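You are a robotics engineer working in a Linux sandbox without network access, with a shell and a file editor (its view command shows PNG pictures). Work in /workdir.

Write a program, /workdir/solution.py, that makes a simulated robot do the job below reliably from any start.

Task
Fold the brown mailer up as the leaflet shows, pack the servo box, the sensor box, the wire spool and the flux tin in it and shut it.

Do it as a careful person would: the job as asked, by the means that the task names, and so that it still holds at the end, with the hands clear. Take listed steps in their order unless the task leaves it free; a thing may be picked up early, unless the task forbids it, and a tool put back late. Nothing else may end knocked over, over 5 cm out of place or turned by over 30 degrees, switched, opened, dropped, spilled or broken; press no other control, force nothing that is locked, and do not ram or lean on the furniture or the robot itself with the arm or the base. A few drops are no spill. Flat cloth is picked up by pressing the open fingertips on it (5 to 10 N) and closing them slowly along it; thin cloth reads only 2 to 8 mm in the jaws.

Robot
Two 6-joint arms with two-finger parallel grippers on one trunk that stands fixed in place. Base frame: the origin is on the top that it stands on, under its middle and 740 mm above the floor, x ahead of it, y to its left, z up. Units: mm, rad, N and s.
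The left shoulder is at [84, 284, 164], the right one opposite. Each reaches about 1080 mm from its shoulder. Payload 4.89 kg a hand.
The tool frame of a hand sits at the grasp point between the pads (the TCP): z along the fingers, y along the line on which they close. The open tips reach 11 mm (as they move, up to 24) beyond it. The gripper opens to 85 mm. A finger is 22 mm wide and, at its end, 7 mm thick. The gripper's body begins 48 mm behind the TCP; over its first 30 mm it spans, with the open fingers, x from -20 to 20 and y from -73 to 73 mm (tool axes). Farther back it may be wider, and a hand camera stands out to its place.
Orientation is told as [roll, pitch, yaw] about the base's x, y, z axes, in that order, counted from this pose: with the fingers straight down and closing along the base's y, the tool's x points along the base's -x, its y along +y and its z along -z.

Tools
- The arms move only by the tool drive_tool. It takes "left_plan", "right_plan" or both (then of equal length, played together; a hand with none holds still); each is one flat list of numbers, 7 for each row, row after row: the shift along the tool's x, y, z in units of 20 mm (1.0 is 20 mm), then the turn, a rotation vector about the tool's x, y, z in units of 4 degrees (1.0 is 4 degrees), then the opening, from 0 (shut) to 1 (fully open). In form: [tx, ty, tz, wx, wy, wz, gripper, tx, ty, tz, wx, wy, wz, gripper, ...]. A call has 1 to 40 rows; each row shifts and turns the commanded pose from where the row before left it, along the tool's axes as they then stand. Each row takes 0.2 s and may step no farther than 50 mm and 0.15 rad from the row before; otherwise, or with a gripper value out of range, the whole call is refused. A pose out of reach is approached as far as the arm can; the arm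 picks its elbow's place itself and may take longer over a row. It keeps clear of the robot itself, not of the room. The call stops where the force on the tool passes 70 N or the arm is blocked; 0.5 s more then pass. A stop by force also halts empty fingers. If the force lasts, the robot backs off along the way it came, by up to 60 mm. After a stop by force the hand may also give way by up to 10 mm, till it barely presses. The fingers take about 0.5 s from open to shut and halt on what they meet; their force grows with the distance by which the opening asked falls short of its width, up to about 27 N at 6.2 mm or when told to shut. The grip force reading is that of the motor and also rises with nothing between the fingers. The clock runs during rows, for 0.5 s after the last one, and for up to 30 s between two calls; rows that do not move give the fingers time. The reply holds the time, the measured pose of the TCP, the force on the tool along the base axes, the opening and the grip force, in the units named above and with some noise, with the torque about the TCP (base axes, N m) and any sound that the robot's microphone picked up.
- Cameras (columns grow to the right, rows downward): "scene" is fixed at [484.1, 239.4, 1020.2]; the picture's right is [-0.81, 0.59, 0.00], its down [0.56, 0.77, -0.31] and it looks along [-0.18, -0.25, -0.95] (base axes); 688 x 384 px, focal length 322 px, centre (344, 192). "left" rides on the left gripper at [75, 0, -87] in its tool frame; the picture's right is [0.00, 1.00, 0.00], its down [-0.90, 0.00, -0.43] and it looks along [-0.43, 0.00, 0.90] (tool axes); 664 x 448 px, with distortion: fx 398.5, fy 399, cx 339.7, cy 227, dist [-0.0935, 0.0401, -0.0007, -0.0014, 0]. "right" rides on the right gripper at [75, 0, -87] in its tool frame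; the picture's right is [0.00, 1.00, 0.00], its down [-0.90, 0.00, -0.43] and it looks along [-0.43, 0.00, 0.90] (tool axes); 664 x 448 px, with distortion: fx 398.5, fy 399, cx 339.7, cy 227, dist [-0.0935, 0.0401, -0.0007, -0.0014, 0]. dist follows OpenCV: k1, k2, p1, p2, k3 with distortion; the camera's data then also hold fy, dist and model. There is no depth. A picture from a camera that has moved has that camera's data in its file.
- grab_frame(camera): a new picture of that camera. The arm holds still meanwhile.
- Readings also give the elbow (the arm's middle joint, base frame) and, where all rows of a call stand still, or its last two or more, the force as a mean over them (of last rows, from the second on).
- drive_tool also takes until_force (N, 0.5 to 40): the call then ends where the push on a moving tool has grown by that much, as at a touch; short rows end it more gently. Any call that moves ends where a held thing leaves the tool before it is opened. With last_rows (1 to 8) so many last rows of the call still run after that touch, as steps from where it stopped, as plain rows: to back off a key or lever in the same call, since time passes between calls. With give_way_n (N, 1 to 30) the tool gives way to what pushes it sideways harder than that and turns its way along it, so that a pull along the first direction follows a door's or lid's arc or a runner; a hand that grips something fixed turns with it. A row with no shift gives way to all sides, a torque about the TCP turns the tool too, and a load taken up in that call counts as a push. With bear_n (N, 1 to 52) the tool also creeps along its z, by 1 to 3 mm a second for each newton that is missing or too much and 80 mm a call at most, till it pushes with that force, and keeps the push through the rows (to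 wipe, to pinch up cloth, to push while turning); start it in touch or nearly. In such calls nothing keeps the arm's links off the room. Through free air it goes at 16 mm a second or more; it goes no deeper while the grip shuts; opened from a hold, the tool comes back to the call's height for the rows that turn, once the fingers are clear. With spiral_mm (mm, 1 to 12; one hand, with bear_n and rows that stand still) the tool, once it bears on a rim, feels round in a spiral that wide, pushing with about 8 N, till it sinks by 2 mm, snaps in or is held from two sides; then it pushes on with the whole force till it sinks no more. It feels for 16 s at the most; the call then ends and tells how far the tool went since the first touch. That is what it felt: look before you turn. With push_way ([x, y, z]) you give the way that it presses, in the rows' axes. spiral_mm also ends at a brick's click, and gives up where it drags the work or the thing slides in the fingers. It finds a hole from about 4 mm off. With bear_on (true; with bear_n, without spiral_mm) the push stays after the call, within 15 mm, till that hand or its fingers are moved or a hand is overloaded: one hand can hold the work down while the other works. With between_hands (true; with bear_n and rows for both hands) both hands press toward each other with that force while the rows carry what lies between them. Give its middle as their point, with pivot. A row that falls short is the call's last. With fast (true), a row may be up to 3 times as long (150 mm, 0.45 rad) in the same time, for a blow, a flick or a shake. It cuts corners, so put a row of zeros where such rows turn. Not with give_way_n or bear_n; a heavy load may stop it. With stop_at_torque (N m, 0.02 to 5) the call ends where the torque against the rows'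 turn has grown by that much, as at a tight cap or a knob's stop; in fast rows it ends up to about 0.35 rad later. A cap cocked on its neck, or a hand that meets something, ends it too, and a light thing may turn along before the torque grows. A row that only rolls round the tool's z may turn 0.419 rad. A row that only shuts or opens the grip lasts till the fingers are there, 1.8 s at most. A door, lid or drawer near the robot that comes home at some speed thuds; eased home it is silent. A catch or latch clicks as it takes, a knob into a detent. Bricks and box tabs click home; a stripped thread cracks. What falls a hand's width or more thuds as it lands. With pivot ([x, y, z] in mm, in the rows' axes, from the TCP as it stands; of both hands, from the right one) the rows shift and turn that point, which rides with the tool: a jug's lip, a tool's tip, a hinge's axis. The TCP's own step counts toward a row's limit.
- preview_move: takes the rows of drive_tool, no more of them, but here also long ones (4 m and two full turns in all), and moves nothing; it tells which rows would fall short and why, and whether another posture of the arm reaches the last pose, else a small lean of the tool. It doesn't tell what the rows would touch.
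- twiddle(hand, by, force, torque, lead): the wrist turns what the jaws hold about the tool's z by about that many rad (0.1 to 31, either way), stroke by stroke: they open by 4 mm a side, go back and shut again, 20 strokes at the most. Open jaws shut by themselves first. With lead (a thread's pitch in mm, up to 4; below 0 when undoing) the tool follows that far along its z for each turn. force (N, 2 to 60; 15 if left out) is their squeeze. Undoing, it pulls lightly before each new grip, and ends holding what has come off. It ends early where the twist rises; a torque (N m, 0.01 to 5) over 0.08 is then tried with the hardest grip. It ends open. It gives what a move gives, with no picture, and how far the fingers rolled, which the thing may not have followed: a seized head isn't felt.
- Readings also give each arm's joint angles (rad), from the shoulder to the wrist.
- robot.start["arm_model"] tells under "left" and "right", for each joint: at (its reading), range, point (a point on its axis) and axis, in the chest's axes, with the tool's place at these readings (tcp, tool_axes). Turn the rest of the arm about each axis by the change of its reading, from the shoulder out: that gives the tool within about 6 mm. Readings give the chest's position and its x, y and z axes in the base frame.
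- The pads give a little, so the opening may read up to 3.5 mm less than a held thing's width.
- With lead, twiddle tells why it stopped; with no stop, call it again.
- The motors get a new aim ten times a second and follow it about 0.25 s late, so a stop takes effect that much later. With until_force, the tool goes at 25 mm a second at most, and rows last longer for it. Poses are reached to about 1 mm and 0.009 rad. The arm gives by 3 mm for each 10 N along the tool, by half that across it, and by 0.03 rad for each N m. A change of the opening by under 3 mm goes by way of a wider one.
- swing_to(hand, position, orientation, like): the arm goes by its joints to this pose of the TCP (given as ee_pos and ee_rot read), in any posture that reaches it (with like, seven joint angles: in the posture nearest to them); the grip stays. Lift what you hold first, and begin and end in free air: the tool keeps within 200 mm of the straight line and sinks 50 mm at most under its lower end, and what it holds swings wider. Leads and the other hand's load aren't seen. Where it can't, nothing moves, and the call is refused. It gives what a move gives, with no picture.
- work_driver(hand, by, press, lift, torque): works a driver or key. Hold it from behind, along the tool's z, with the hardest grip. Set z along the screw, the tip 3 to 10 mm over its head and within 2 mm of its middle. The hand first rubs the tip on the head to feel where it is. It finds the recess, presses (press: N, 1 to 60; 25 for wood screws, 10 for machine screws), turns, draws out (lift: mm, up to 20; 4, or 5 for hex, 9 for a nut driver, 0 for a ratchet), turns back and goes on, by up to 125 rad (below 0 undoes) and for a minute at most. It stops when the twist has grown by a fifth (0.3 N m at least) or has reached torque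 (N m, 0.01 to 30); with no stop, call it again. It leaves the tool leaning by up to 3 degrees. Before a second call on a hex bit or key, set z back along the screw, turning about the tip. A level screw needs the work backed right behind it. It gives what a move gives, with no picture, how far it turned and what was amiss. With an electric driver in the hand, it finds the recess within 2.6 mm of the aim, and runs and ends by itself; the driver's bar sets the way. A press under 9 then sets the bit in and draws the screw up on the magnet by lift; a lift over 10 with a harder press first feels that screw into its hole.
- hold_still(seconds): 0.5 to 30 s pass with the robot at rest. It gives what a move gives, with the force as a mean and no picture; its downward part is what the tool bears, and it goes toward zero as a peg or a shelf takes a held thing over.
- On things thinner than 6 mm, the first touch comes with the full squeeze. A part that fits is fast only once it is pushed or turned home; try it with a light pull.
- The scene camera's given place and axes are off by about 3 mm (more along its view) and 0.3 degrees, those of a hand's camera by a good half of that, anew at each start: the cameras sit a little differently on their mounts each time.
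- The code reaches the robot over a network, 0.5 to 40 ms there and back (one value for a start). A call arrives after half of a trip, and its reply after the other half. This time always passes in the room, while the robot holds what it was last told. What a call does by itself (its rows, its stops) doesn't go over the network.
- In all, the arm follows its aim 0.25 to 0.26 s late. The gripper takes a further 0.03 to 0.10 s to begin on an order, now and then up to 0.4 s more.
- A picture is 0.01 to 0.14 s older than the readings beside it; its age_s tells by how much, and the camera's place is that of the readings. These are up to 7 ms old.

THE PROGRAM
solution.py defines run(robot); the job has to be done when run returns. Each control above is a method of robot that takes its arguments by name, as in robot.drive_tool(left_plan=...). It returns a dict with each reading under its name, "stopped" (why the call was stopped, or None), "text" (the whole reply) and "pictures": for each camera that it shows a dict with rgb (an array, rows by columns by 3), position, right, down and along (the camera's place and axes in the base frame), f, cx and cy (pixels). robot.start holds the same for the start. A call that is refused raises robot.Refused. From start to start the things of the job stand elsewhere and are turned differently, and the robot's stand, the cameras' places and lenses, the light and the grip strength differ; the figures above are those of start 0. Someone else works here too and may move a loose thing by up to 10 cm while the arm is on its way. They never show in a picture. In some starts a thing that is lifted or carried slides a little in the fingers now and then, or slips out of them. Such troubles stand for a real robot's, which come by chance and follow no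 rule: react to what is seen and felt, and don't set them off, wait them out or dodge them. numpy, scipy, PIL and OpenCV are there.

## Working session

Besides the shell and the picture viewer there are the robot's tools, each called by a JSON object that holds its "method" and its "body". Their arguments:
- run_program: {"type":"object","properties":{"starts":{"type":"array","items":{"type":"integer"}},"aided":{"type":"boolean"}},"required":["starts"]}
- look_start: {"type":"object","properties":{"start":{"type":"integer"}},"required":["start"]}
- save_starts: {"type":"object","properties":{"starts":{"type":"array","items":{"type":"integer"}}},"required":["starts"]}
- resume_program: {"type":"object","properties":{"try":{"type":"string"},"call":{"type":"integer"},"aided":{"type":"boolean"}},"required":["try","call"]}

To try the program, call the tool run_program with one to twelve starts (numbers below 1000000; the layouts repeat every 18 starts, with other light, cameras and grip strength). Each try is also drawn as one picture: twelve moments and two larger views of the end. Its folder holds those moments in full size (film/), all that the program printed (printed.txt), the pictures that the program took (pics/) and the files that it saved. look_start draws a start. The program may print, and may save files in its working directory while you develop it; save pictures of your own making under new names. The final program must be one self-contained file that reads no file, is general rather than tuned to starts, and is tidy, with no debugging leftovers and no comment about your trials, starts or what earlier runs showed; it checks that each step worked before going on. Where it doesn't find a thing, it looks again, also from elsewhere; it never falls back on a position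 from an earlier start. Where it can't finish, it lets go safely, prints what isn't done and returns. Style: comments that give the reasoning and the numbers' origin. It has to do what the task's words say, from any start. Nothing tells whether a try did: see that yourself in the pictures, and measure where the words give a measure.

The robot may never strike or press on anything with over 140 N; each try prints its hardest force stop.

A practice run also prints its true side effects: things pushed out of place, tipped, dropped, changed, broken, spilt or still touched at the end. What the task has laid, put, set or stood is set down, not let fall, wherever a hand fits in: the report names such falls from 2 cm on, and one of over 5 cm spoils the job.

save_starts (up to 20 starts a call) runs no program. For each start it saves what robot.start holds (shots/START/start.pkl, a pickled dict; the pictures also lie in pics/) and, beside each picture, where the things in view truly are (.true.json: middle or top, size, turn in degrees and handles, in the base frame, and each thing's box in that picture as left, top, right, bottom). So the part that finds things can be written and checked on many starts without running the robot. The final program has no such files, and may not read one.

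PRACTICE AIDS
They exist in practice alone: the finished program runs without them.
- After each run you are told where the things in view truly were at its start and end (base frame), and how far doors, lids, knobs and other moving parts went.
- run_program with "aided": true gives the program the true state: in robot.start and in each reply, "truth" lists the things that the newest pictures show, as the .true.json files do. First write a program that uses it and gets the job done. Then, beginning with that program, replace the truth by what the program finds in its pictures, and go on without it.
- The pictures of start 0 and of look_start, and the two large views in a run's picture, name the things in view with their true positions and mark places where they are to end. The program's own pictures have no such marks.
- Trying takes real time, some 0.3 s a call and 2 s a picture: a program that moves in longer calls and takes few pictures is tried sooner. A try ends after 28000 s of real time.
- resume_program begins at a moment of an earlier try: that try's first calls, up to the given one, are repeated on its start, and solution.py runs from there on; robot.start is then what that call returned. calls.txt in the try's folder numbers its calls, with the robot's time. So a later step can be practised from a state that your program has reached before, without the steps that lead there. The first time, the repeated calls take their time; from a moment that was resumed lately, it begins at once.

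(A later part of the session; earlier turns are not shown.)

```bash
cd /workdir; cat src/70_work.py; cat build.sh; cat dev/x0.py; cat dev/x2.py; cat dev/t1.py
```

```text
# ---------------------------------------------------------------------------- working
HOLD_FORCE = 32.0


class Bench:
    """The robot at its table: gets the hands about and carries tasks out."""

    def __init__(self, robot):
        self.arms = Arms(robot)
        self.room = self.mailer = self.holding = None

    def slack_function(self, hand, opening, others=None):
        other = self.arms.balls(OTHER[hand]) if others is None else others
        card = list(self.mailer.slabs().values()) if self.mailer else []

        def slack_of(q):
            slack, balls, radii = self.room.arm_slack(hand, q, opening)
            near = len(radii) - len(LINK_RADII)
            return np.minimum.reduce([slack, ball_gap(balls, radii, *other) - HANDS_GAP - 6,
                                      slab_gap(card, balls[..., :near, :], radii[:near]) - 12])
        return slack_of

    def path_to(self, hand, p, R, opening):
        goal, reach = inverse_kinematics(hand, p, R)
        widest = max(opening, self.arms.opening[hand])
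        slack_of = self.slack_function(hand, widest)
        if reach < 0 or slack_of(goal) < -12:
            return None
        return find_path(hand, self.arms.joints(hand), goal, slack_of)

    def travel(self, hand, p, R, opening):
        """Take a hand through free air to a pose; the other arm makes way if need be."""
        path = self.path_to(hand, p, R, opening)
        if path is None and not self.holding:
            self.park(OTHER[hand], self.room.pose_slack(hand, p, R, opening)[2:])
            path = self.path_to(hand, p, R, opening)
        if path is None:
            raise Trouble(f"the {hand} arm has no free way")
        self.arms.follow(hand, path, opening)

    def park(self, hand, *keep_off):
        """Take an arm to the nearest posture that is well clear of some sets of balls."""
        arms = self.arms
        now, opening = arms.joints(hand), arms.opening[hand]
        p, R = arms.aim[hand]
        rng = np.random.default_rng(1)
        upright = tool_axes(np.degrees(np.arctan2(R[1, 0], R[0, 0])))
        p = p + rng.normal(size=(600, 3)) * [170, 170, 0] + EZ * rng.uniform(0, 350, (600, 1))
        q, reach = inverse_kinematics(hand, p, np.array([R, upright] * 300))
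        q = np.vstack([now, q[reach > 0]])
        slack_of = self.slack_function(hand, opening)
        _, balls, radii = self.room.arm_slack(hand, q, opening)
        gap = np.min([ball_gap(balls[:, None], radii, b.reshape(-1, len(r), 3), r).min(1) for b, r in keep_off], 0)
        cost = length((q - now) * JOINT_SWEEP) + 8 * np.maximum(70 - gap, 0) + 15 * np.maximum(20 - slack_of(q), 0)
        cost[0] -= 300
        cost[(gap < HANDS_GAP + 12) | ((slack_of(q) < 0) & (np.arange(len(q)) > 0))] = np.inf
        for i in np.argsort(cost)[:6]:
            if np.isfinite(cost[i]) and i == 0:
                return
            path = find_path(hand, now, q[i], slack_of) if np.isfinite(cost[i]) else None
            if path:
                return arms.follow(hand, path)
        raise Trouble(f"the {hand} arm cannot make way")

    def swept(self, hand, move):
        return self.room.pose_slack(hand, *self.mailer.to_base(move.p, move.R), move.opening)[2:]

    def press(self, hand, way, newtons, farthest):
        """Go on that way, by so many mm at most, till the hand presses with this force."""
        arms = self.arms
        z = arms.aim[hand][1][:, 2]
        give = 0.15 * (way + z * (z @ way))  # the arm gives 0.3 mm per N along the tool, half that across
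        gone = 0.0
        while gone < farthest:
            missing = newtons + arms.force(hand) @ way
            if missing < 0.15 * newtons:
                return
            step = give * missing if missing < newtons - 3 else way * min(2.5, newtons * give @ way)
            arms.shift(hand, step, step=2, rest=2)
            gone += length(step)
        raise Trouble(f"the {hand} hand met nothing to press on")

    def take_hold(self, hand, hold):
        poses = hold.poses(self.mailer)
        self.travel(hand, *poses[0], hold.opening)
        self.arms.drive(hand, poses[1:3], step=25, rest=1)
        self.arms.drive(hand, poses[3:], step=3, rest=2)
        if hold.clamps:
            self.arms.drive(hand, [], 0, rest=4)
        else:
            self.press(hand, -EZ, HOLD_FORCE, 22)
        self.holding = hand, hold, poses

    def let_go(self):
        if self.holding:
            hand, hold, poses = self.holding
            self.holding = None
            if hold.clamps:
                self.arms.drive(hand, [], hold.opening, rest=3)
            try:
                self.arms.drive(hand, poses[2:3], step=4)
            except Trouble:  # lifting both tips off the card can be taken for a dropped thing
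                self.arms.drive(hand, poses[2:3], step=4)
            self.arms.drive(hand, poses[1::-1], step=30)

    def prepare(self, task):
        """Bring the hands into place for a task. Returns the working hand and its move."""
        staffing = task.staff(self.room, self.mailer, self.holding)
        if staffing is None:
            raise Trouble("the hands cannot get at the mailer")
        _, hand, move, hold = staffing
        if self.holding and self.holding[:2] != (OTHER[hand], hold):
            self.let_go()
        if hold and not self.holding:
            self.park(hand, self.swept(OTHER[hand], hold))
            self.take_hold(OTHER[hand], hold)
        elif not hold:
            self.park(OTHER[hand], self.swept(hand, move))
        self.travel(hand, *move.poses(self.mailer)[0], move.openings[0])
        return hand, move

    def pick(self, hand, move):
        """Start a flat flap by the friction of the fingertips on its rim."""
        arms, mailer = self.arms, self.mailer
        poses = move.poses(mailer)
        R, out = poses[0][1], mailer.axes @ move.out
        arms.drive(hand, poses[1:2], step=25, rest=2)
        # The tips have to be down at the table to meet a rim that is only 3 mm high.
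        arms.shift(hand, -EZ * (6.5 + arms.pose(hand)[0][2] - poses[1][0][2]), step=3, rest=1)
        arms.shift(hand, -6 * out, step=3, rest=2)
        self.press(hand, -out, move.newtons, 14)
        start = arms.aim[hand][0] * [1, 1, 0] + EZ * (poses[1][0][2] - 6)
        radius = move.radius - 0.3 * move.newtons
        arc = [(start + radius * ((np.cos(a) - 1) * out + np.sin(a) * EZ), R)
               for a in np.radians(np.linspace(0, move.angle, int(move.angle / 3))[1:])]
        arms.drive(hand, arc, rest=15)
        arms.drive(hand, poses[3:], step=12)

    def push(self, hand, move, dwell=0.0):
        """Push a flap over, hold it there while the crease takes its set, and ease it back."""
        poses = move.poses(self.mailer)
        self.arms.drive(hand, poses[1:2], step=25)
        self.arms.drive(hand, poses[2:move.peak + 1], step=8, rest=1)
        self.arms.wait(dwell)
        self.arms.drive(hand, poses[move.peak + 1:-1], step=12)
        self.arms.drive(hand, poses[-1:], step=30)

    def pinch(self, hand, move):
        poses = move.poses(self.mailer)
        self.arms.drive(hand, poses[1:2], step=25)
        self.arms.drive(hand, poses[2:8], step=6)
        for pose, opening in zip(poses[8:-2], move.openings[8:-2]):
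            self.arms.drive(hand, [pose], opening, step=6)
        self.arms.drive(hand, [], 0, rest=5)
        self.arms.drive(hand, [], move.openings[-1], rest=3)
        self.arms.drive(hand, poses[-1:], step=30)

#!/bin/sh
# build.sh [experiment [try-folder mark]]
cd /workdir
if [ -n "$1" ]; then
  if [ -n "$2" ]; then F=$(find runs/$2* -name "mark_$3.txt" | head -1); R="RESUME=$(cat $F)"; echo $F $(grep -o "'call': [0-9]*" $F); else R="RESUME=None"; fi
  (cat src/*.py; echo "$R"; cat dev/x0.py dev/$1.py) > solution.py
else cat src/*.py > solution.py; fi; python3 -m py_compile solution.py

# ======== dev harness
import time
LOG=True; LOOK=False; SPLIT=0; LAYOUT=2
np.set_printoptions(precision=1,suppress=True,linewidth=200)
TN={'front':'front wall','back':'back wall','lid':'lid','tuck':'tuck flap'}
for s_,w_ in ((1,'right'),(-1,'left')):
    for a_,b_ in (('front ear','front ear'),('back ear','back ear'),('wing','lid wing'),('outer','outer wall'),('top','wall top'),('inner','inner wall')): TN[a_,s_]=w_+' '+b_
SHORT={k:(k if isinstance(k,str) else ''.join(w[0] for w in k[0].split())+'+-'[k[1]<0]) for k in TN}
def wall(point,inward):
    n=heading(inward); return Slab(np.array([*point,0.])-n*500,np.column_stack([np.cross(EZ,n),EZ,n]),rectangle(-3000,3000,-100,2000),500)
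def leaflet_slab(c,yaw):
    M=turn(EZ,yaw); up=unit(M@[0,170,265.]); x=M[:,0]
    return Slab(np.array([c[0],c[1],0])+M@[0,-96,0],np.column_stack([x,up,np.cross(x,up)]),rectangle(-212,212,0,318),5)
LAY={0:((306,-88,73),(-180,-100,90),(258,287,13),420),1:((32,-217,-38),(367,54,-42),(368,-481,127),'B'),2:((323,-148,96),(-176,-100,89),(234,256,-99),420),3:((302,-85,120),(-180,-100,105),(275,279,32),420),
5:((302,-85,62),(-180,-20,90),(273,366,-10),420),6:((213,-89,70),(-228,-100,100),(238,346,-11),368),7:((212,-92,62),(-228,-100,85),(120,240,99),368),8:((13,-237,5),(367,27,-37),(414,-552,24),'B'),9:((252,-144,57),(-180,-100,90),(81,229,97),420),
10:((21,-196,-24),(341,66,-41),(450,-440,0),'B'),11:((126,80,-87),(528,144,-100),(254,-313,166),'C'),12:((200,-107,127),(-228,-100,90),(255,263,-100),368),13:((62,-210,-40),(402,15,-58),(400,-520,0),'B'),14:((56,-205,-65),(361,45,-56),(376,-535,73),'B'),
15:((32,-207,-16),(352,60,-32),(406,-560,148),'B'),16:((149,-39,-96),(527,122,-86),(264,-382,-29),'C'),17:((253,-73,103),(-228,-100,105),(208,251,-87),368)}
def true_room(k):
    m,l,bd,fam=LAY[k]; corner,inw={'B':((365,-810),45),'C':((-70,-590),0)}.get(fam) or ((fam,530),180)
    c=np.array([*corner,0.]); table=Slab(c,turn(EZ,inw),rectangle(0,850,0,1200),0)
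    return Room(table,[wall(corner,inw+90),wall((c+850*heading(inw))[:2],inw+180)],[leaflet_slab(l,l[2]),Slab([bd[0],bd[1],13],turn(EZ,bd[2]),rectangle(-95,95,-120,120),14)])
class Spy:
    def __init__(s,robot): s.r=robot; s.start=robot.start; s.T={}; s.seen=set(); s.note(robot.start); s.log=False; s.b=None; s.n=0
    def note(s,l):
        s.seen=set()
        for t in l.get('truth',[]): s.T[t['name']]=t; s.seen.add(t['name'])
        return l
    def folds(s): return ' '.join('%s%s=%d'%(SHORT[k],'' if 'brown mailer '+n in s.seen else '?',s.T['brown mailer '+n]['now']) for k,n in TN.items() if 'brown mailer '+n in s.T and abs(s.T['brown mailer '+n]['now'])>.5)
    def __getattr__(s,name):
        f=getattr(s.r,name)
        def g(**k):
            key=[x for x in k if x.endswith('_plan')]
            if s.log and SPLIT and key and len(k[key[0]])>7*SPLIT:
                P=k[key[0]]
                for i in range(0,len(P),7*SPLIT):
                    l=g(**{**k,key[0]:P[i:i+7*SPLIT]})
                    if l['stopped']: break
                return l
            l=s.note(f(**k)); s.n+=1
            if s.log and name in('drive_tool','hold_still'):
                h=s.h='left' if 'left_plan' in k else 'right' if 'right_plan' in k else s.h; m=s.b.mailer; t=s.T.get('brown mailer',{})
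                F=np.array(l.get(h+'_mean force',l[h+'_force']))
                print(' #%d %s t%.0f'%(s.n,h[0],l['time']),m.from_base(np.array(l[h+'_ee_pos'])),'F',F@m.axes,'w%.1f'%l[h+'_gripper_width'],s.folds(),'H',np.array(l[OTHER[h]+'_force'])@m.axes,m.from_base(np.array(t.get('centre',[0,0,0])))[:2],t.get('yaw'),t.get('tilt') or '',(l['stopped'] or '')[:70],l.get('sound',''))
            return l
        return g
def truth_mailer(b,cams=()):
    spy=b.arms.robot
    for c in cams: b.arms.picture(c)
    t=spy.T['brown mailer']; f=dict(b.mailer.folds) if b.mailer else dict(FLAT)
    for k,n in TN.items():
        if 'brown mailer '+n in spy.T: f[k]=spy.T['brown mailer '+n]['now']
    b.mailer=Mailer(t['centre'][0],t['centre'][1],t['yaw'],f); print('truth',t['centre'],t['yaw'],spy.folds())
def setup(robot):
    spy=Spy(robot); b=Bench(spy); spy.b=b; spy.h='left'
    b.room=true_room(LAYOUT if RESUME else min(LAY,key=lambda k:length(np.array(LAY[k][0])-[*spy.T['brown mailer']['centre'][:2],spy.T['brown mailer']['yaw']])))
    if RESUME:
        b.mailer=Mailer(*RESUME['mailer']); spy.n=RESUME['call']; b.arms.aim={h:(np.array(p),np.array(R)) for h,(p,R) in RESUME['aim'].items()}; b.arms.opening=RESUME['opening']; spy.T=RESUME['T']
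    else: truth_mailer(b)
    return spy,b
def do(b,moves,kind,held=ON_FLOOR,leaning=(),**kw):
    t0=time.time(); task=Task(moves,held,leaning); t1=time.time()
    st=task.staff(b.room,b.mailer,b.holding)
    print('task','%.1fs %.1fs'%(t1-t0,time.time()-t1),st and (round(st[0],1),st[1],st[2].p[2],st[2].R[2][:,2]*100,st[3] and (st[3].p[3],st[3].R[3][:,2]*100)))
    spy=b.arms.robot; spy.log=False
    hand,move=b.prepare(task); truth_mailer(b,[hand] if LOOK else []); spy.log=LOG
    getattr(b,kind)(hand,move,**kw); spy.log=False
    truth_mailer(b,[hand])
    return hand,move
def stage(b,name):
    """True if this stage is to be run; prints a resume mark."""
    global RESUME
    if RESUME:
        if RESUME['name']!=name: return False
        RESUME=None
    else:
        b.let_go(); b.arms.drive('left',[],rest=1); m=b.mailer; spy=b.arms.robot
        open('mark_%s.txt'%name,'w').write(repr(dict(name=name,call=spy.n,mailer=[float(m.origin[0]),float(m.origin[1]),float(m.yaw),{k:float(v) for k,v in m.folds.items()}],aim={h:(p.tolist(),R.tolist()) for h,(p,R) in b.arms.aim.items()},opening={h:float(v) for h,v in b.arms.opening.items()},T=spy.T)))
    print('== STAGE',name,b.arms.robot.n); return True
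def run(robot):
    global LOG
    spy,b=setup(robot); F=lambda:b.mailer.folds; SD=ON_INNER[1]+ON_INNER[-1]
    if stage(b,'front'):
        LOG=False
        do(b,picks(F(),['tuck'],[(x,277) for x in (-30,0,30)],55,12),'pick',ON_LID)
        do(b,picks(F(),['front'],[(x,-114.5) for x in (-55,-32,32,55)],50,13),'pick')
        do(b,front_pushes(F()),'push',dwell=10)
    LOG=True
    if stage(b,'back'):
        do(b,back_pushes(F()),'push',SD,dwell=10)
        truth_mailer(b,['scene'])
    for s in SIDES:
        if stage(b,'side%d'%s):
            do(b,picks(F(),[('top',s),('inner',s)],[(s*214,y) for y in (0,-10,10)],60,10),'pick',ON_OUTER[s])
    for s in SIDES:
      if stage(b,'ears%d'%s):
        for e in ('back ear','front ear'):
            do(b,ear_pushes(F(),(e,s)),'push',ON_FLOOR+ON_OUTER[-s],dwell=10)
        truth_mailer(b,['scene'])
    for s in SIDES:
        H=NARROWLY_ON_FLOOR+(ON_OUTER[-1] if s>0 else ON_DOUBLE_WALL[1])
        if stage(b,'roll%d'%s):
            do(b,side_rolls(F(),s),'push',H,dwell=10)
        if stage(b,'pinch%d'%s):
            do(b,side_pinches(F(),s),'pinch',H)
            truth_mailer(b,['scene'])
    stage(b,'end')
import sys; sys.path[:0]=['/workdir','/workdir/dev']
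from solution import *
room=true_room(2)
def tasks():
    f=dict(FLAT); FL=ON_FLOOR
    yield 'pick front',picks(f,['front'],[(x,-114.5) for x in (-55,-32,32,55)],50,13),FL
    f={**f,'front':20}; yield 'push front',front_pushes(f),FL
    f={**f,'front':88,('front ear',1):-14,('front ear',-1):-14}
    yield 'pick tuck',picks(f,['tuck'],[(x,277) for x in (-30,0,30)],55,12),ON_LID
    f={**f,'tuck':25}; yield 'push back',back_pushes(f),lid_stops(f)
    f={**f,'back':88,'lid':-30,('back ear',1):-14,('back ear',-1):-14}
    for s in SIDES:
        yield ('pick side',s),picks(f,[('top',s),('inner',s)],[(s*214,y) for y in (0,-10,10)],60,10),ON_OUTER[s]
        f={**f,('inner',s):15,('top',s):15}
    for s in SIDES:
        for e in ('back ear','front ear'):
            yield (e,s),ear_pushes(f,(e,s)),FL+ON_OUTER[-s]
            f={**f,(e,s):88}
    for s in SIDES:
        H=NARROWLY_ON_FLOOR+(ON_OUTER[-1] if s>0 else ON_DOUBLE_WALL[1])
        yield ('roll',s),side_rolls(f,s),H
        f={**f,('inner',s):40,('top',s):40,('outer',s):53}
        yield ('pinch',s),side_pinches(f,s),H
        f={**f,('inner',s):90,('top',s):90,('outer',s):90,('front ear',s):90,('back ear',s):90,'front':86,'back':86}
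if __name__=='__main__':
  for n,mv,on in tasks():
    t0=time.time(); T=Task(mv,on,('lid','tuck') if n=='push back' else ()); out=[]; t1=time.time()
    for m in (Mailer(323,-148,96),Mailer(300,-60,90),Mailer(250,-60,135),Mailer(250,-60,45),Mailer(300,-60,0),Mailer(300,-60,180),Mailer(300,-60,-90)):
        st=T.staff(room,m); out.append(st and '%.1f%s'%(st[0],st[1][0]))
    print(n,len(mv),T.work and len(T.work.moves),T.holds and len(T.holds.moves),out,'%.1fs %.2fs'%(t1-t0,time.time()-t1))
```

View /workdir/pics/lay0.png

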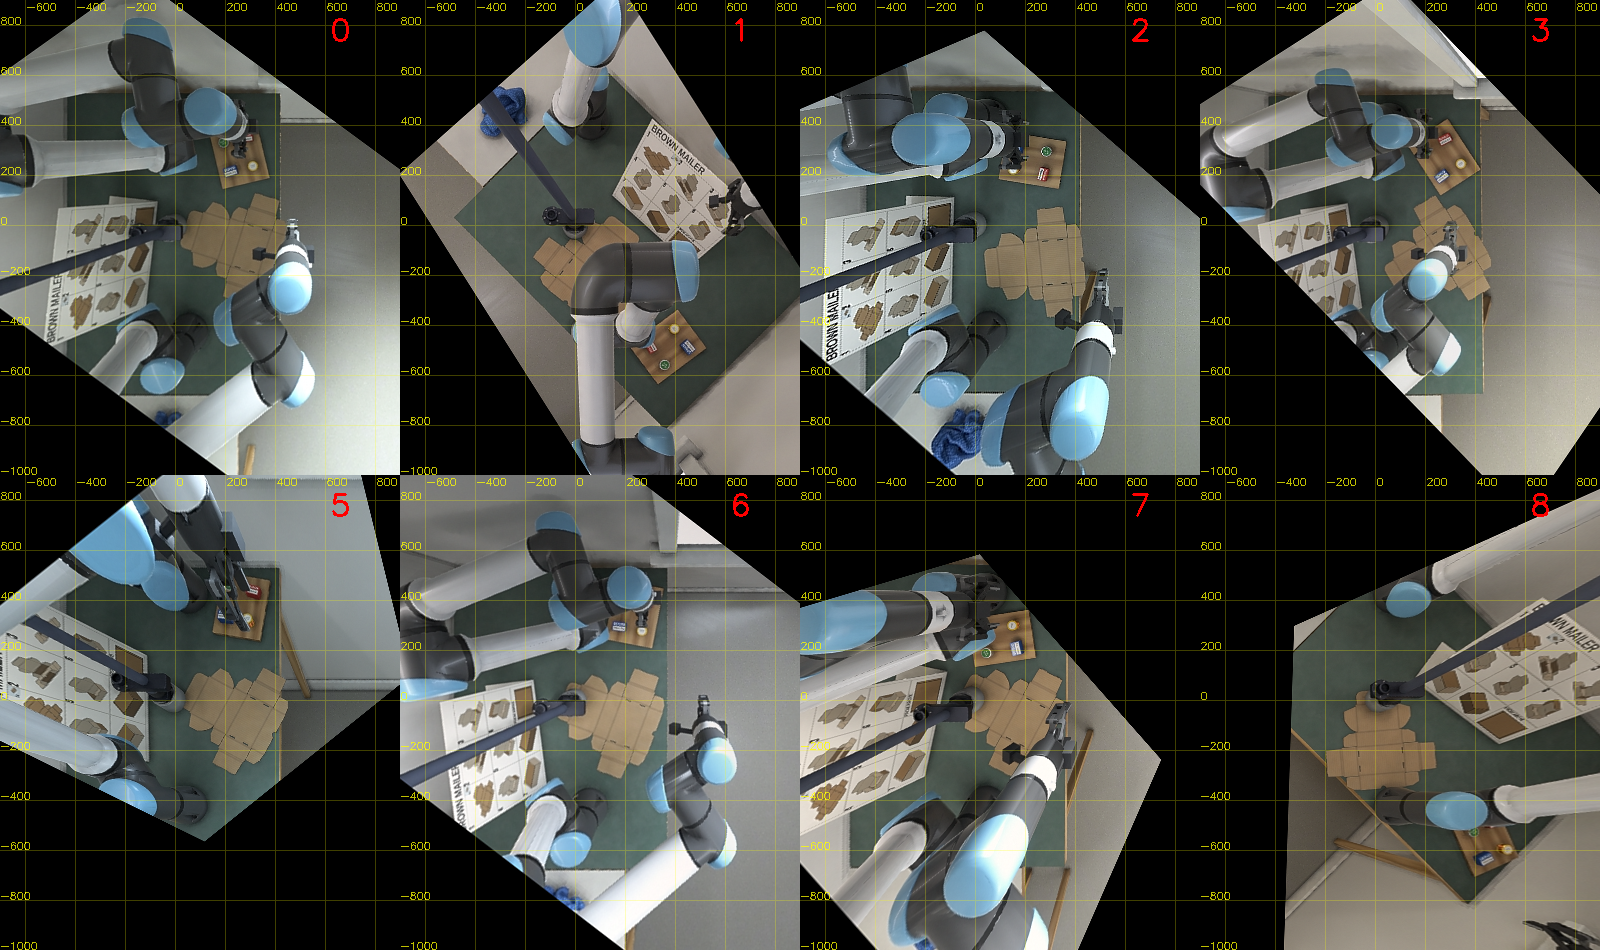

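View /workdir/pics/lay1.png

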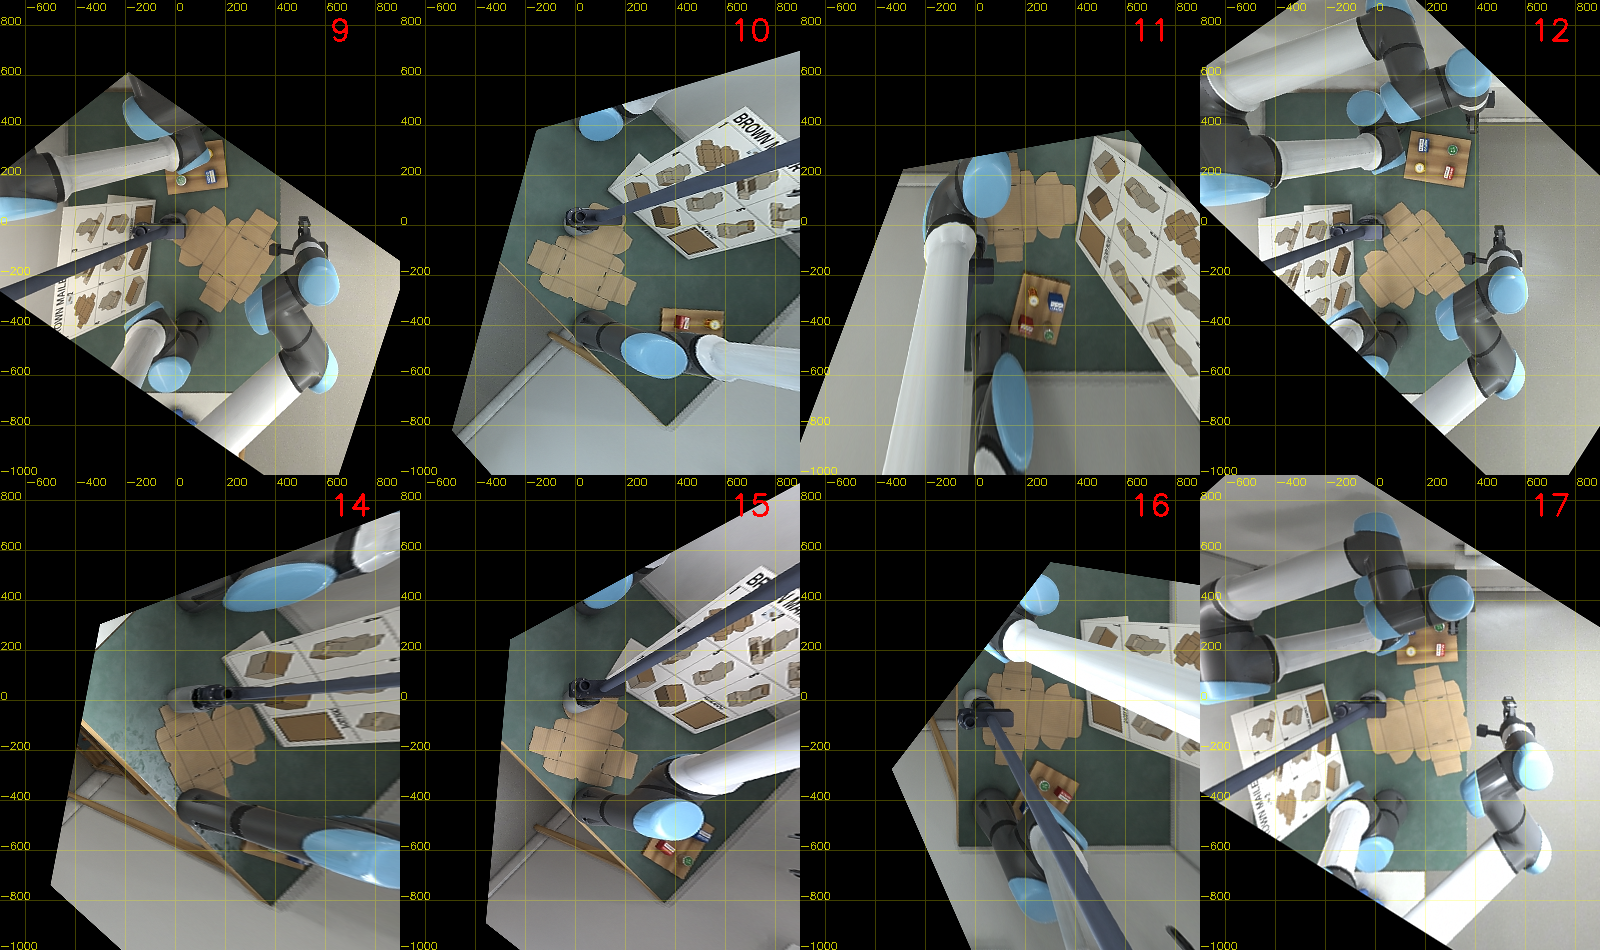

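View /workdir/pics/leaf11.png

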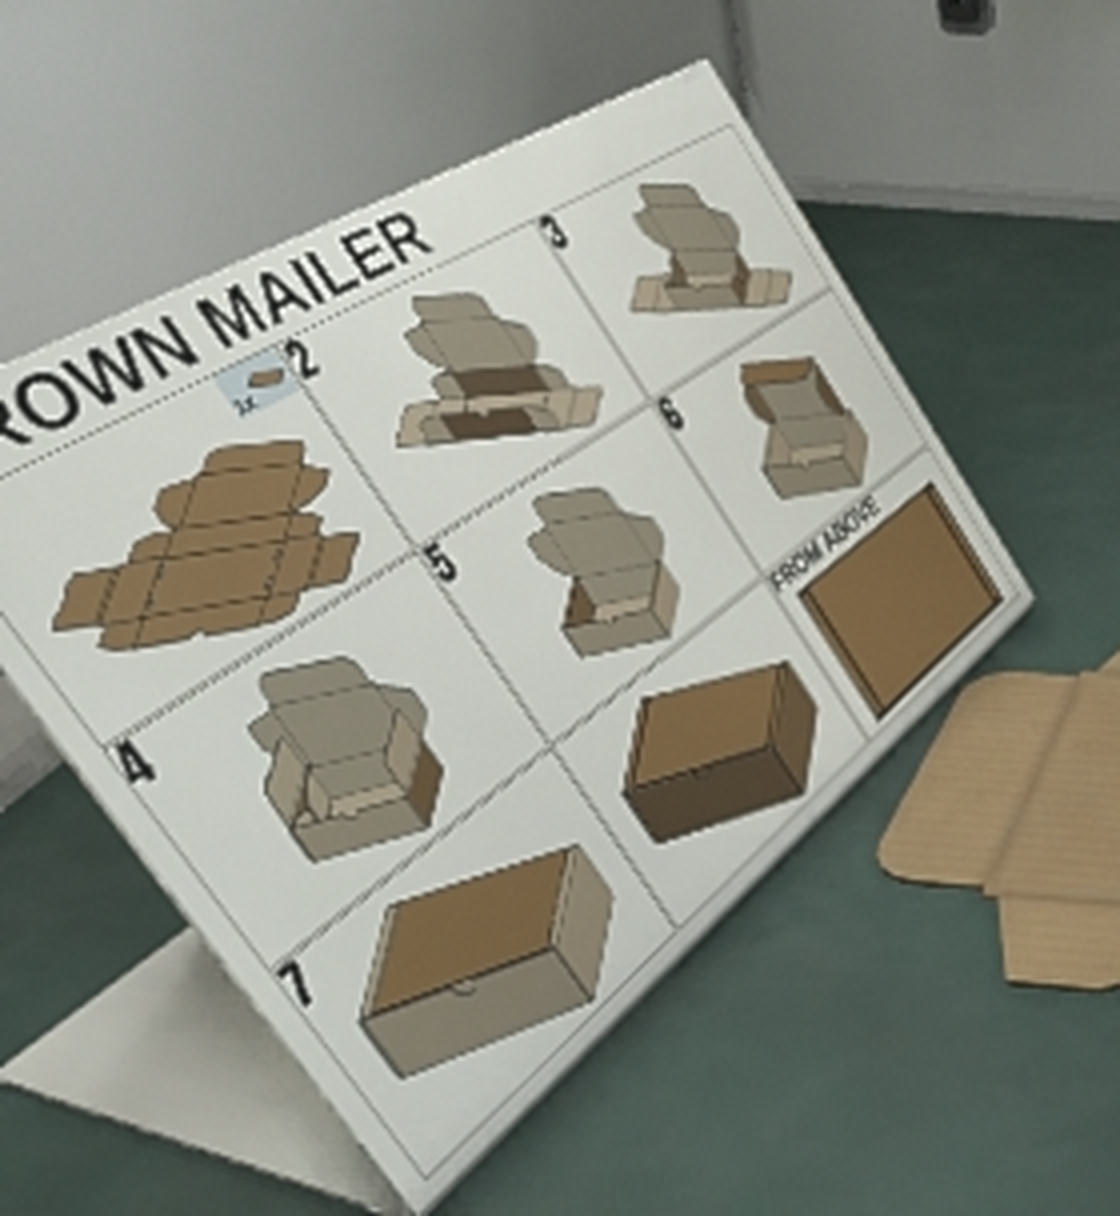

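```bash
cd /workdir; cat dev/draw.py dev/viz.py dev/fake.py dev/dry.py dev/t2.py dev/why.py; ls runs; cat shots/2/pics/000_scene.true.json | head -c 5000
```

```text
import sys; sys.path[:0]=['/workdir','/workdir/dev']
from solution import *
def view(folds,hands,az,el=15,size=330,scale=.72,title=''):
    im=np.full((size,size,3),255,np.uint8); d=heading(az)*np.cos(np.radians(el))-EZ*np.sin(np.radians(el)); r=unit(np.cross(d,EZ)); up=np.cross(r,d)
    pr=lambda P:np.stack([size/2+scale*(P@r),size*.78-scale*(P@up)],-1)
    items=[]
    for n,s in fold_up(folds).items(): c=s.corners(); items.append((c.mean(0)@d,'p',pr(c),abs(s.axes[:,2]@unit([.3,.5,.8]))))
    for i,(p,R,w) in enumerate(hands):
        for c,rr in zip(*place_gripper(p,R,w)): items.append((c@d,'b',pr(c),(rr,i)))
    for z,k,a,b in sorted(items,key=lambda x:-x[0]):
        if k=='p': cv2.fillPoly(im,[a.astype(np.int32)],tuple(float(x) for x in np.array([120,170,220])*(.6+.4*b))); cv2.polylines(im,[a.astype(np.int32)],True,(0,0,0))
        else: cv2.circle(im,tuple(a.astype(int).tolist()),int(b[0]*scale),[(200,0,0),(0,150,0)][b[1]],1)
    cv2.putText(im,title,(3,12),0,.4,(0,0,0)); return im
def worst(move):
    out=[]
    for k,(p,R,f,w) in enumerate(zip(move.p,move.R,move.folds,move.openings)):
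        B,r=place_gripper(p,R,w); best=(1e3,)
        for n,s in fold_up(f).items():
            g=s.distance(B)-r
            if n in move.touches or s.corners()[:,2].max()<=3: g[:PAD_BALLS]=1e3
            if g.min()<best[0]: best=(round(float(g.min()),1),n,int(g.argmin()))
        out.append((k,*best))
    return sorted(out,key=lambda x:x[1])[:3]
import json,numpy as np,cv2
from PIL import Image
def load(p):
    c=json.load(open(p+'.json')); c['rgb']=np.array(Image.open(p+'.png').convert('RGB')); return c
def project(c,P):
    P=np.asarray(P,float); d=P-np.array(c['position'])
    z=d@np.array(c['along']); x=d@np.array(c['right'])/z; y=d@np.array(c['down'])/z
    bad=z<1
    if 'dist' in c:
        k1,k2,p1,p2,k3=c['dist']; r=x*x+y*y; bad=bad|(r>1.6); f=1+k1*r+k2*r*r+k3*r**3
        x,y=x*f+2*p1*x*y+p2*(r+2*x*x),y*f+p1*(r+2*y*y)+2*p2*x*y
    uv=np.stack([c['cx']+c['f']*x,c['cy']+c.get('fy',c['f'])*y],-1)
    uv[bad]=-1000
    return uv
def rect(c,O,U,V,ur,vr,res):
    u=np.arange(ur[0],ur[1],res); v=np.arange(vr[1],vr[0],-res)
    P=np.array(O,float)+u[None,:,None]*np.array(U)+v[:,None,None]*np.array(V)
    uv=project(c,P).astype(np.float32)
    return cv2.remap(c['rgb'],uv[...,0]-.5,uv[...,1]-.5,cv2.INTER_CUBIC)
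def grid(im,ur,vr,res,step,col=(255,255,0)):
    im=im.copy(); o=im.copy()
    for u in np.arange(np.ceil(ur[0]/step)*step,ur[1],step):
        x=int(round((u-ur[0])/res)); cv2.line(o,(x,0),(x,im.shape[0]),col,1); cv2.putText(im,str(int(u)),(x+1,10),0,.35,col)
    for v in np.arange(np.ceil(vr[0]/step)*step,vr[1],step):
        y=int(round((vr[1]-v)/res)); cv2.line(o,(0,y),(im.shape[1],y),col,1); cv2.putText(im,str(int(v)),(0,y-1),0,.35,col)
    return cv2.addWeighted(im,.75,o,.25,0)
# kinematic stand-in for the robot: rows are followed exactly, no forces
import pickle,json,numpy as np
class Fake:
    class Refused(Exception): pass
    def __init__(s,S,start):
        s.S=S; s.start=pickle.load(open(f'/workdir/shots/{start}/start.pkl','rb')); T=[]
        for c in ('scene','left','right'): T+=json.load(open(f'/workdir/shots/{start}/pics/000_{c}.true.json'))['things']
        s.start['truth']=T; s.l=dict(s.start); s.t=0
    def drive_tool(s,**k):
        S=s.S; l=dict(s.l)
        for h in ('left','right'):
            if h+'_plan' not in k: continue
            p=np.array(l[h+'_ee_pos'],float); R=S.Rotation.from_euler('xyz',l[h+'_ee_rot']).as_matrix()@S.TOOL_DOWN
            rows=np.reshape(k[h+'_plan'],(-1,7)); assert len(rows)<=40
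            for r in rows:
                assert np.linalg.norm(r[:3])*20<=50 and np.radians(np.linalg.norm(r[3:6])*4)<=.15
                p=p+R@r[:3]*20; R=R@S.Rotation.from_rotvec(np.radians(r[3:6]*4)).as_matrix()
            l[h+'_ee_pos']=p; l[h+'_ee_rot']=S.Rotation.from_matrix(R@S.TOOL_DOWN).as_euler('xyz'); l[h+'_gripper_width']=rows[-1,6]*85
            l[h+'_joint angles']=np.insert(S.inverse_kinematics(h,p,R)[0],2,0)
        l['time']+=len(rows)*.2+.5; s.l=l; return l
    def grab_frame(s,camera): return s.start
import sys; sys.path[:0]=['/workdir','/workdir/dev']
import solution as S, fake
S.Bench.press=lambda *a,**k:None
S.run(fake.Fake(S,int(sys.argv[1])))
import sys; sys.path[:0]=['/workdir','/workdir/dev']
from t1 import *
from draw import *
want=eval(sys.argv[1])
for n,mv,on in tasks():
    if n==want:
        W=[(worst(m),m) for m in mv]; W.sort(key=lambda x:-x[0][0][1])
        for w,m in W[:int(sys.argv[2])]: print((m.R[2][:,2]*100).round(),(m.R[2][:,0]*100).round(),w, 'low',round(min(float((place_gripper(p,R,0)[0][PAD_BALLS:,2]-place_gripper(p,R,0)[1][PAD_BALLS:]).min()) for p,R in zip(m.p,m.R)),1))
        break
import sys; sys.path[:0]=['/workdir','/workdir/dev']
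from solution import *
def why(room,hand,p,R,opening):
    q,reach=inverse_kinematics(hand,p,R); p,R,links=forward_kinematics(hand,q); grip,gr=place_gripper(p,R,opening)
    balls,radii=np.concatenate([grip,links],-2),np.r_[gr,LINK_RADII]; none=np.zeros(len(gr),bool)
    moving,low,far=~np.r_[none,FIXED_LINKS],np.r_[none,LOW_LINKS],np.r_[~none,WRIST_LINKS]; mb,mr=balls[...,moving,:],radii[moving]
    js=np.minimum(q-JOINT_RANGE[:,0],JOINT_RANGE[:,1]-q).min(0)
    d=dict(wall=slab_gap(room.walls,mb,mr)-ROOM_GAP,thing=slab_gap(room.things,mb,mr)-ROOM_GAP/2,table=(mb[...,2]-mr)[...,PAD_BALLS:].min(-1)-CARD_GAP,
      mast=ball_gap(mb,mr,MAST[:,:3],MAST[:,3])-ROOM_GAP,self=ball_gap(balls[...,far,:],radii[far],balls[...,low,:],radii[low])-SELF_GAP,joint=100*joint_slack(q),reach=100*reach,jump=100*(2-np.abs(np.diff(q,axis=0)).max(1)))
    return ' '.join('%s=%d@%d'%(k,v.min(),v.argmin())+('(q%d)'%(js.argmin()+1) if k=='joint' else '') for k,v in d.items() if v.min()<8)
if __name__=='__main__':
    from t1 import *
    want=eval(sys.argv[1]); m=Mailer(*eval(sys.argv[2]))
    for n,mv,on in tasks():
        if n==want:
            T=Task(mv,on)
            for i,x in enumerate(T.moves): print((x.R[2][:,2]*100).round(),(x.R[2][:,0]*100).round(),(x.R[-3][:,2]*100).round(),(T.pair_slack[i]>0).sum(),[why(room,h,*m.to_base(x.p,x.R),x.opening) for h in HANDS])
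            break
002_start2
003_start2
004_start2
005_start2
006_start2
008_start7
009_start2
010_start9
011_start9
012_start3
013_start2
014_start9
015_start2
016_start2
017_start2
018_start2
019_start2
020_start2
021_start2
021_start20
022_start2
023_start2
024_start2
{"time_s": 0.0, "things": [{"name": "brown mailer", "centre": [323.0, -148.0, 2.0], "size": [186.0, 113.0, 3.0], "yaw": 96.0, "tilt": 0, "foot_top_z": [0.0, 3.0], "box": [281, 154, 354, 217]}, {"name": "servo box", "centre": [182.0, 310.0, 17.0], "size": [52.0, 36.0, 18.0], "yaw": -95.0, "tilt": 0, "foot_top_z": [8.0, 26.0], "box": [463, 263, 475, 272]}, {"name": "brown mailer inside", "top": [319.0, -149.0, 3.0], "size": [142.0, 86.0], "yaw": 96.0}, {"name": "sensor box", "centre": [282.0, 203.0, 17.0], "size": [50.0, 34.0, 17.0], "yaw": -105.0, "tilt": 0, "foot_top_z": [8.0, 25.0], "box": [406, 249, 429, 274]}, {"name": "wire spool", "centre": [168.0, 221.0, 17.0], "size": [38.0, 38.0, 18.0], "yaw": -99.0, "tilt": 0, "foot_top_z": [8.0, 26.0], "box": [445, 231, 458, 244]}, {"name": "flux tin", "centre": [296.0, 292.0, 17.0], "size": [39.0, 39.0, 17.0], "yaw": -79.0, "tilt": 0, "foot_top_z": [8.0, 25.0], "box": [432, 283, 450, 301]}, {"name": "packing board", "centre": [234.0, 256.0, 4.0], "size": [190.0, 240.0, 8.0], "yaw": -99.0, "tilt": 0, "foot_top_z": [0.0, 8.0], "box": [384, 215, 480, 327]}, {"name": "brown mailer right front ear", "centre": [395.0, -26.0, 2.0], "handles": [[390.0, -7.0, 2.0]], "moves": "turns", "axis": [1.0, 0.1, 0.0], "pivot": [400.0, -50.0, 2.0], "now": -0.0, "shut_open": [90.0, 0.0], "box": [310, 217, 337, 238]}, {"name": "brown mailer front wall", "centre": [408.0, -140.0, 2.0], "moves": "turns", "axis": [0.1, -1.0, 0.0], "pivot": [379.0, -143.0, 2.0], "now": -0.0, "shut_open":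 [90.0, 0.0], "box": [266, 178, 325, 230]}, {"name": "brown mailer left front ear", "centre": [418.0, -254.0, 2.0], "handles": [[416.0, -274.0, 2.0]], "moves": "turns", "axis": [-1.0, -0.1, 0.0], "pivot": [417.0, -229.0, 2.0], "now": -0.0, "shut_open": [90.0, 0.0], "box": [259, 169, 280, 189]}, {"name": "brown mailer right outer wall", "centre": [311.0, -26.0, 2.0], "moves": "turns", "axis": [1.0, 0.1, 0.0], "pivot": [314.0, -55.0, 2.0], "now": -0.0, "shut_open": [90.0, 0.0], "box": [326, 191, 370, 230]}, {"name": "brown mailer right wall top", "centre": [308.0, 6.0, 2.0], "moves": "turns", "axis": [1.0, 0.1, 0.0], "pivot": [308.0, 2.0, 2.0], "now": 0.0, "shut_open": [90.0, 0.0], "box": [342, 204, 370, 231]}, {"name": "brown mailer right inner wall", "centre": [305.0, 38.0, 2.0], "handles": [[303.0, 58.0, 2.0]], "moves": "turns", "axis": [1.0, 0.1, 0.0], "pivot": [307.0, 9.0, 2.0], "now": 0.0, "shut_open": [90.0, 0.0], "box": [344, 205, 386, 244]}, {"name": "brown mailer left outer wall", "centre": [335.0, -270.0, 2.0], "moves": "turns", "axis": [-1.0, -0.1, 0.0], "pivot": [332.0, -241.0, 2.0], "now": -0.0, "shut_open": [90.0, 0.0], "box": [267, 143, 308, 177]}, {"name": "brown mailer left wall top", "centre": [338.0, -302.0, 2.0], "moves": "turns", "axis": [-1.0, -0.1, 0.0], "pivot": [338.0, -299.0, 2.0], "now": 0.0, "shut_open": [90.0, 0.0], "box": [267, 143, 294, 165]}, {"name": "brown mailer right back ear", "centre": [228.0, -42.0, 2.0], "handles": [[230.0, -22.0, 2.0]], "moves": "turns", "axis": [1.0, 0.1, 0.0], "pivot": [228.0, -67.0, 2.0], "now": 0.0, "shut_open": [90.0, 0.0], "box": [354, 178, 377, 200]}]}
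```

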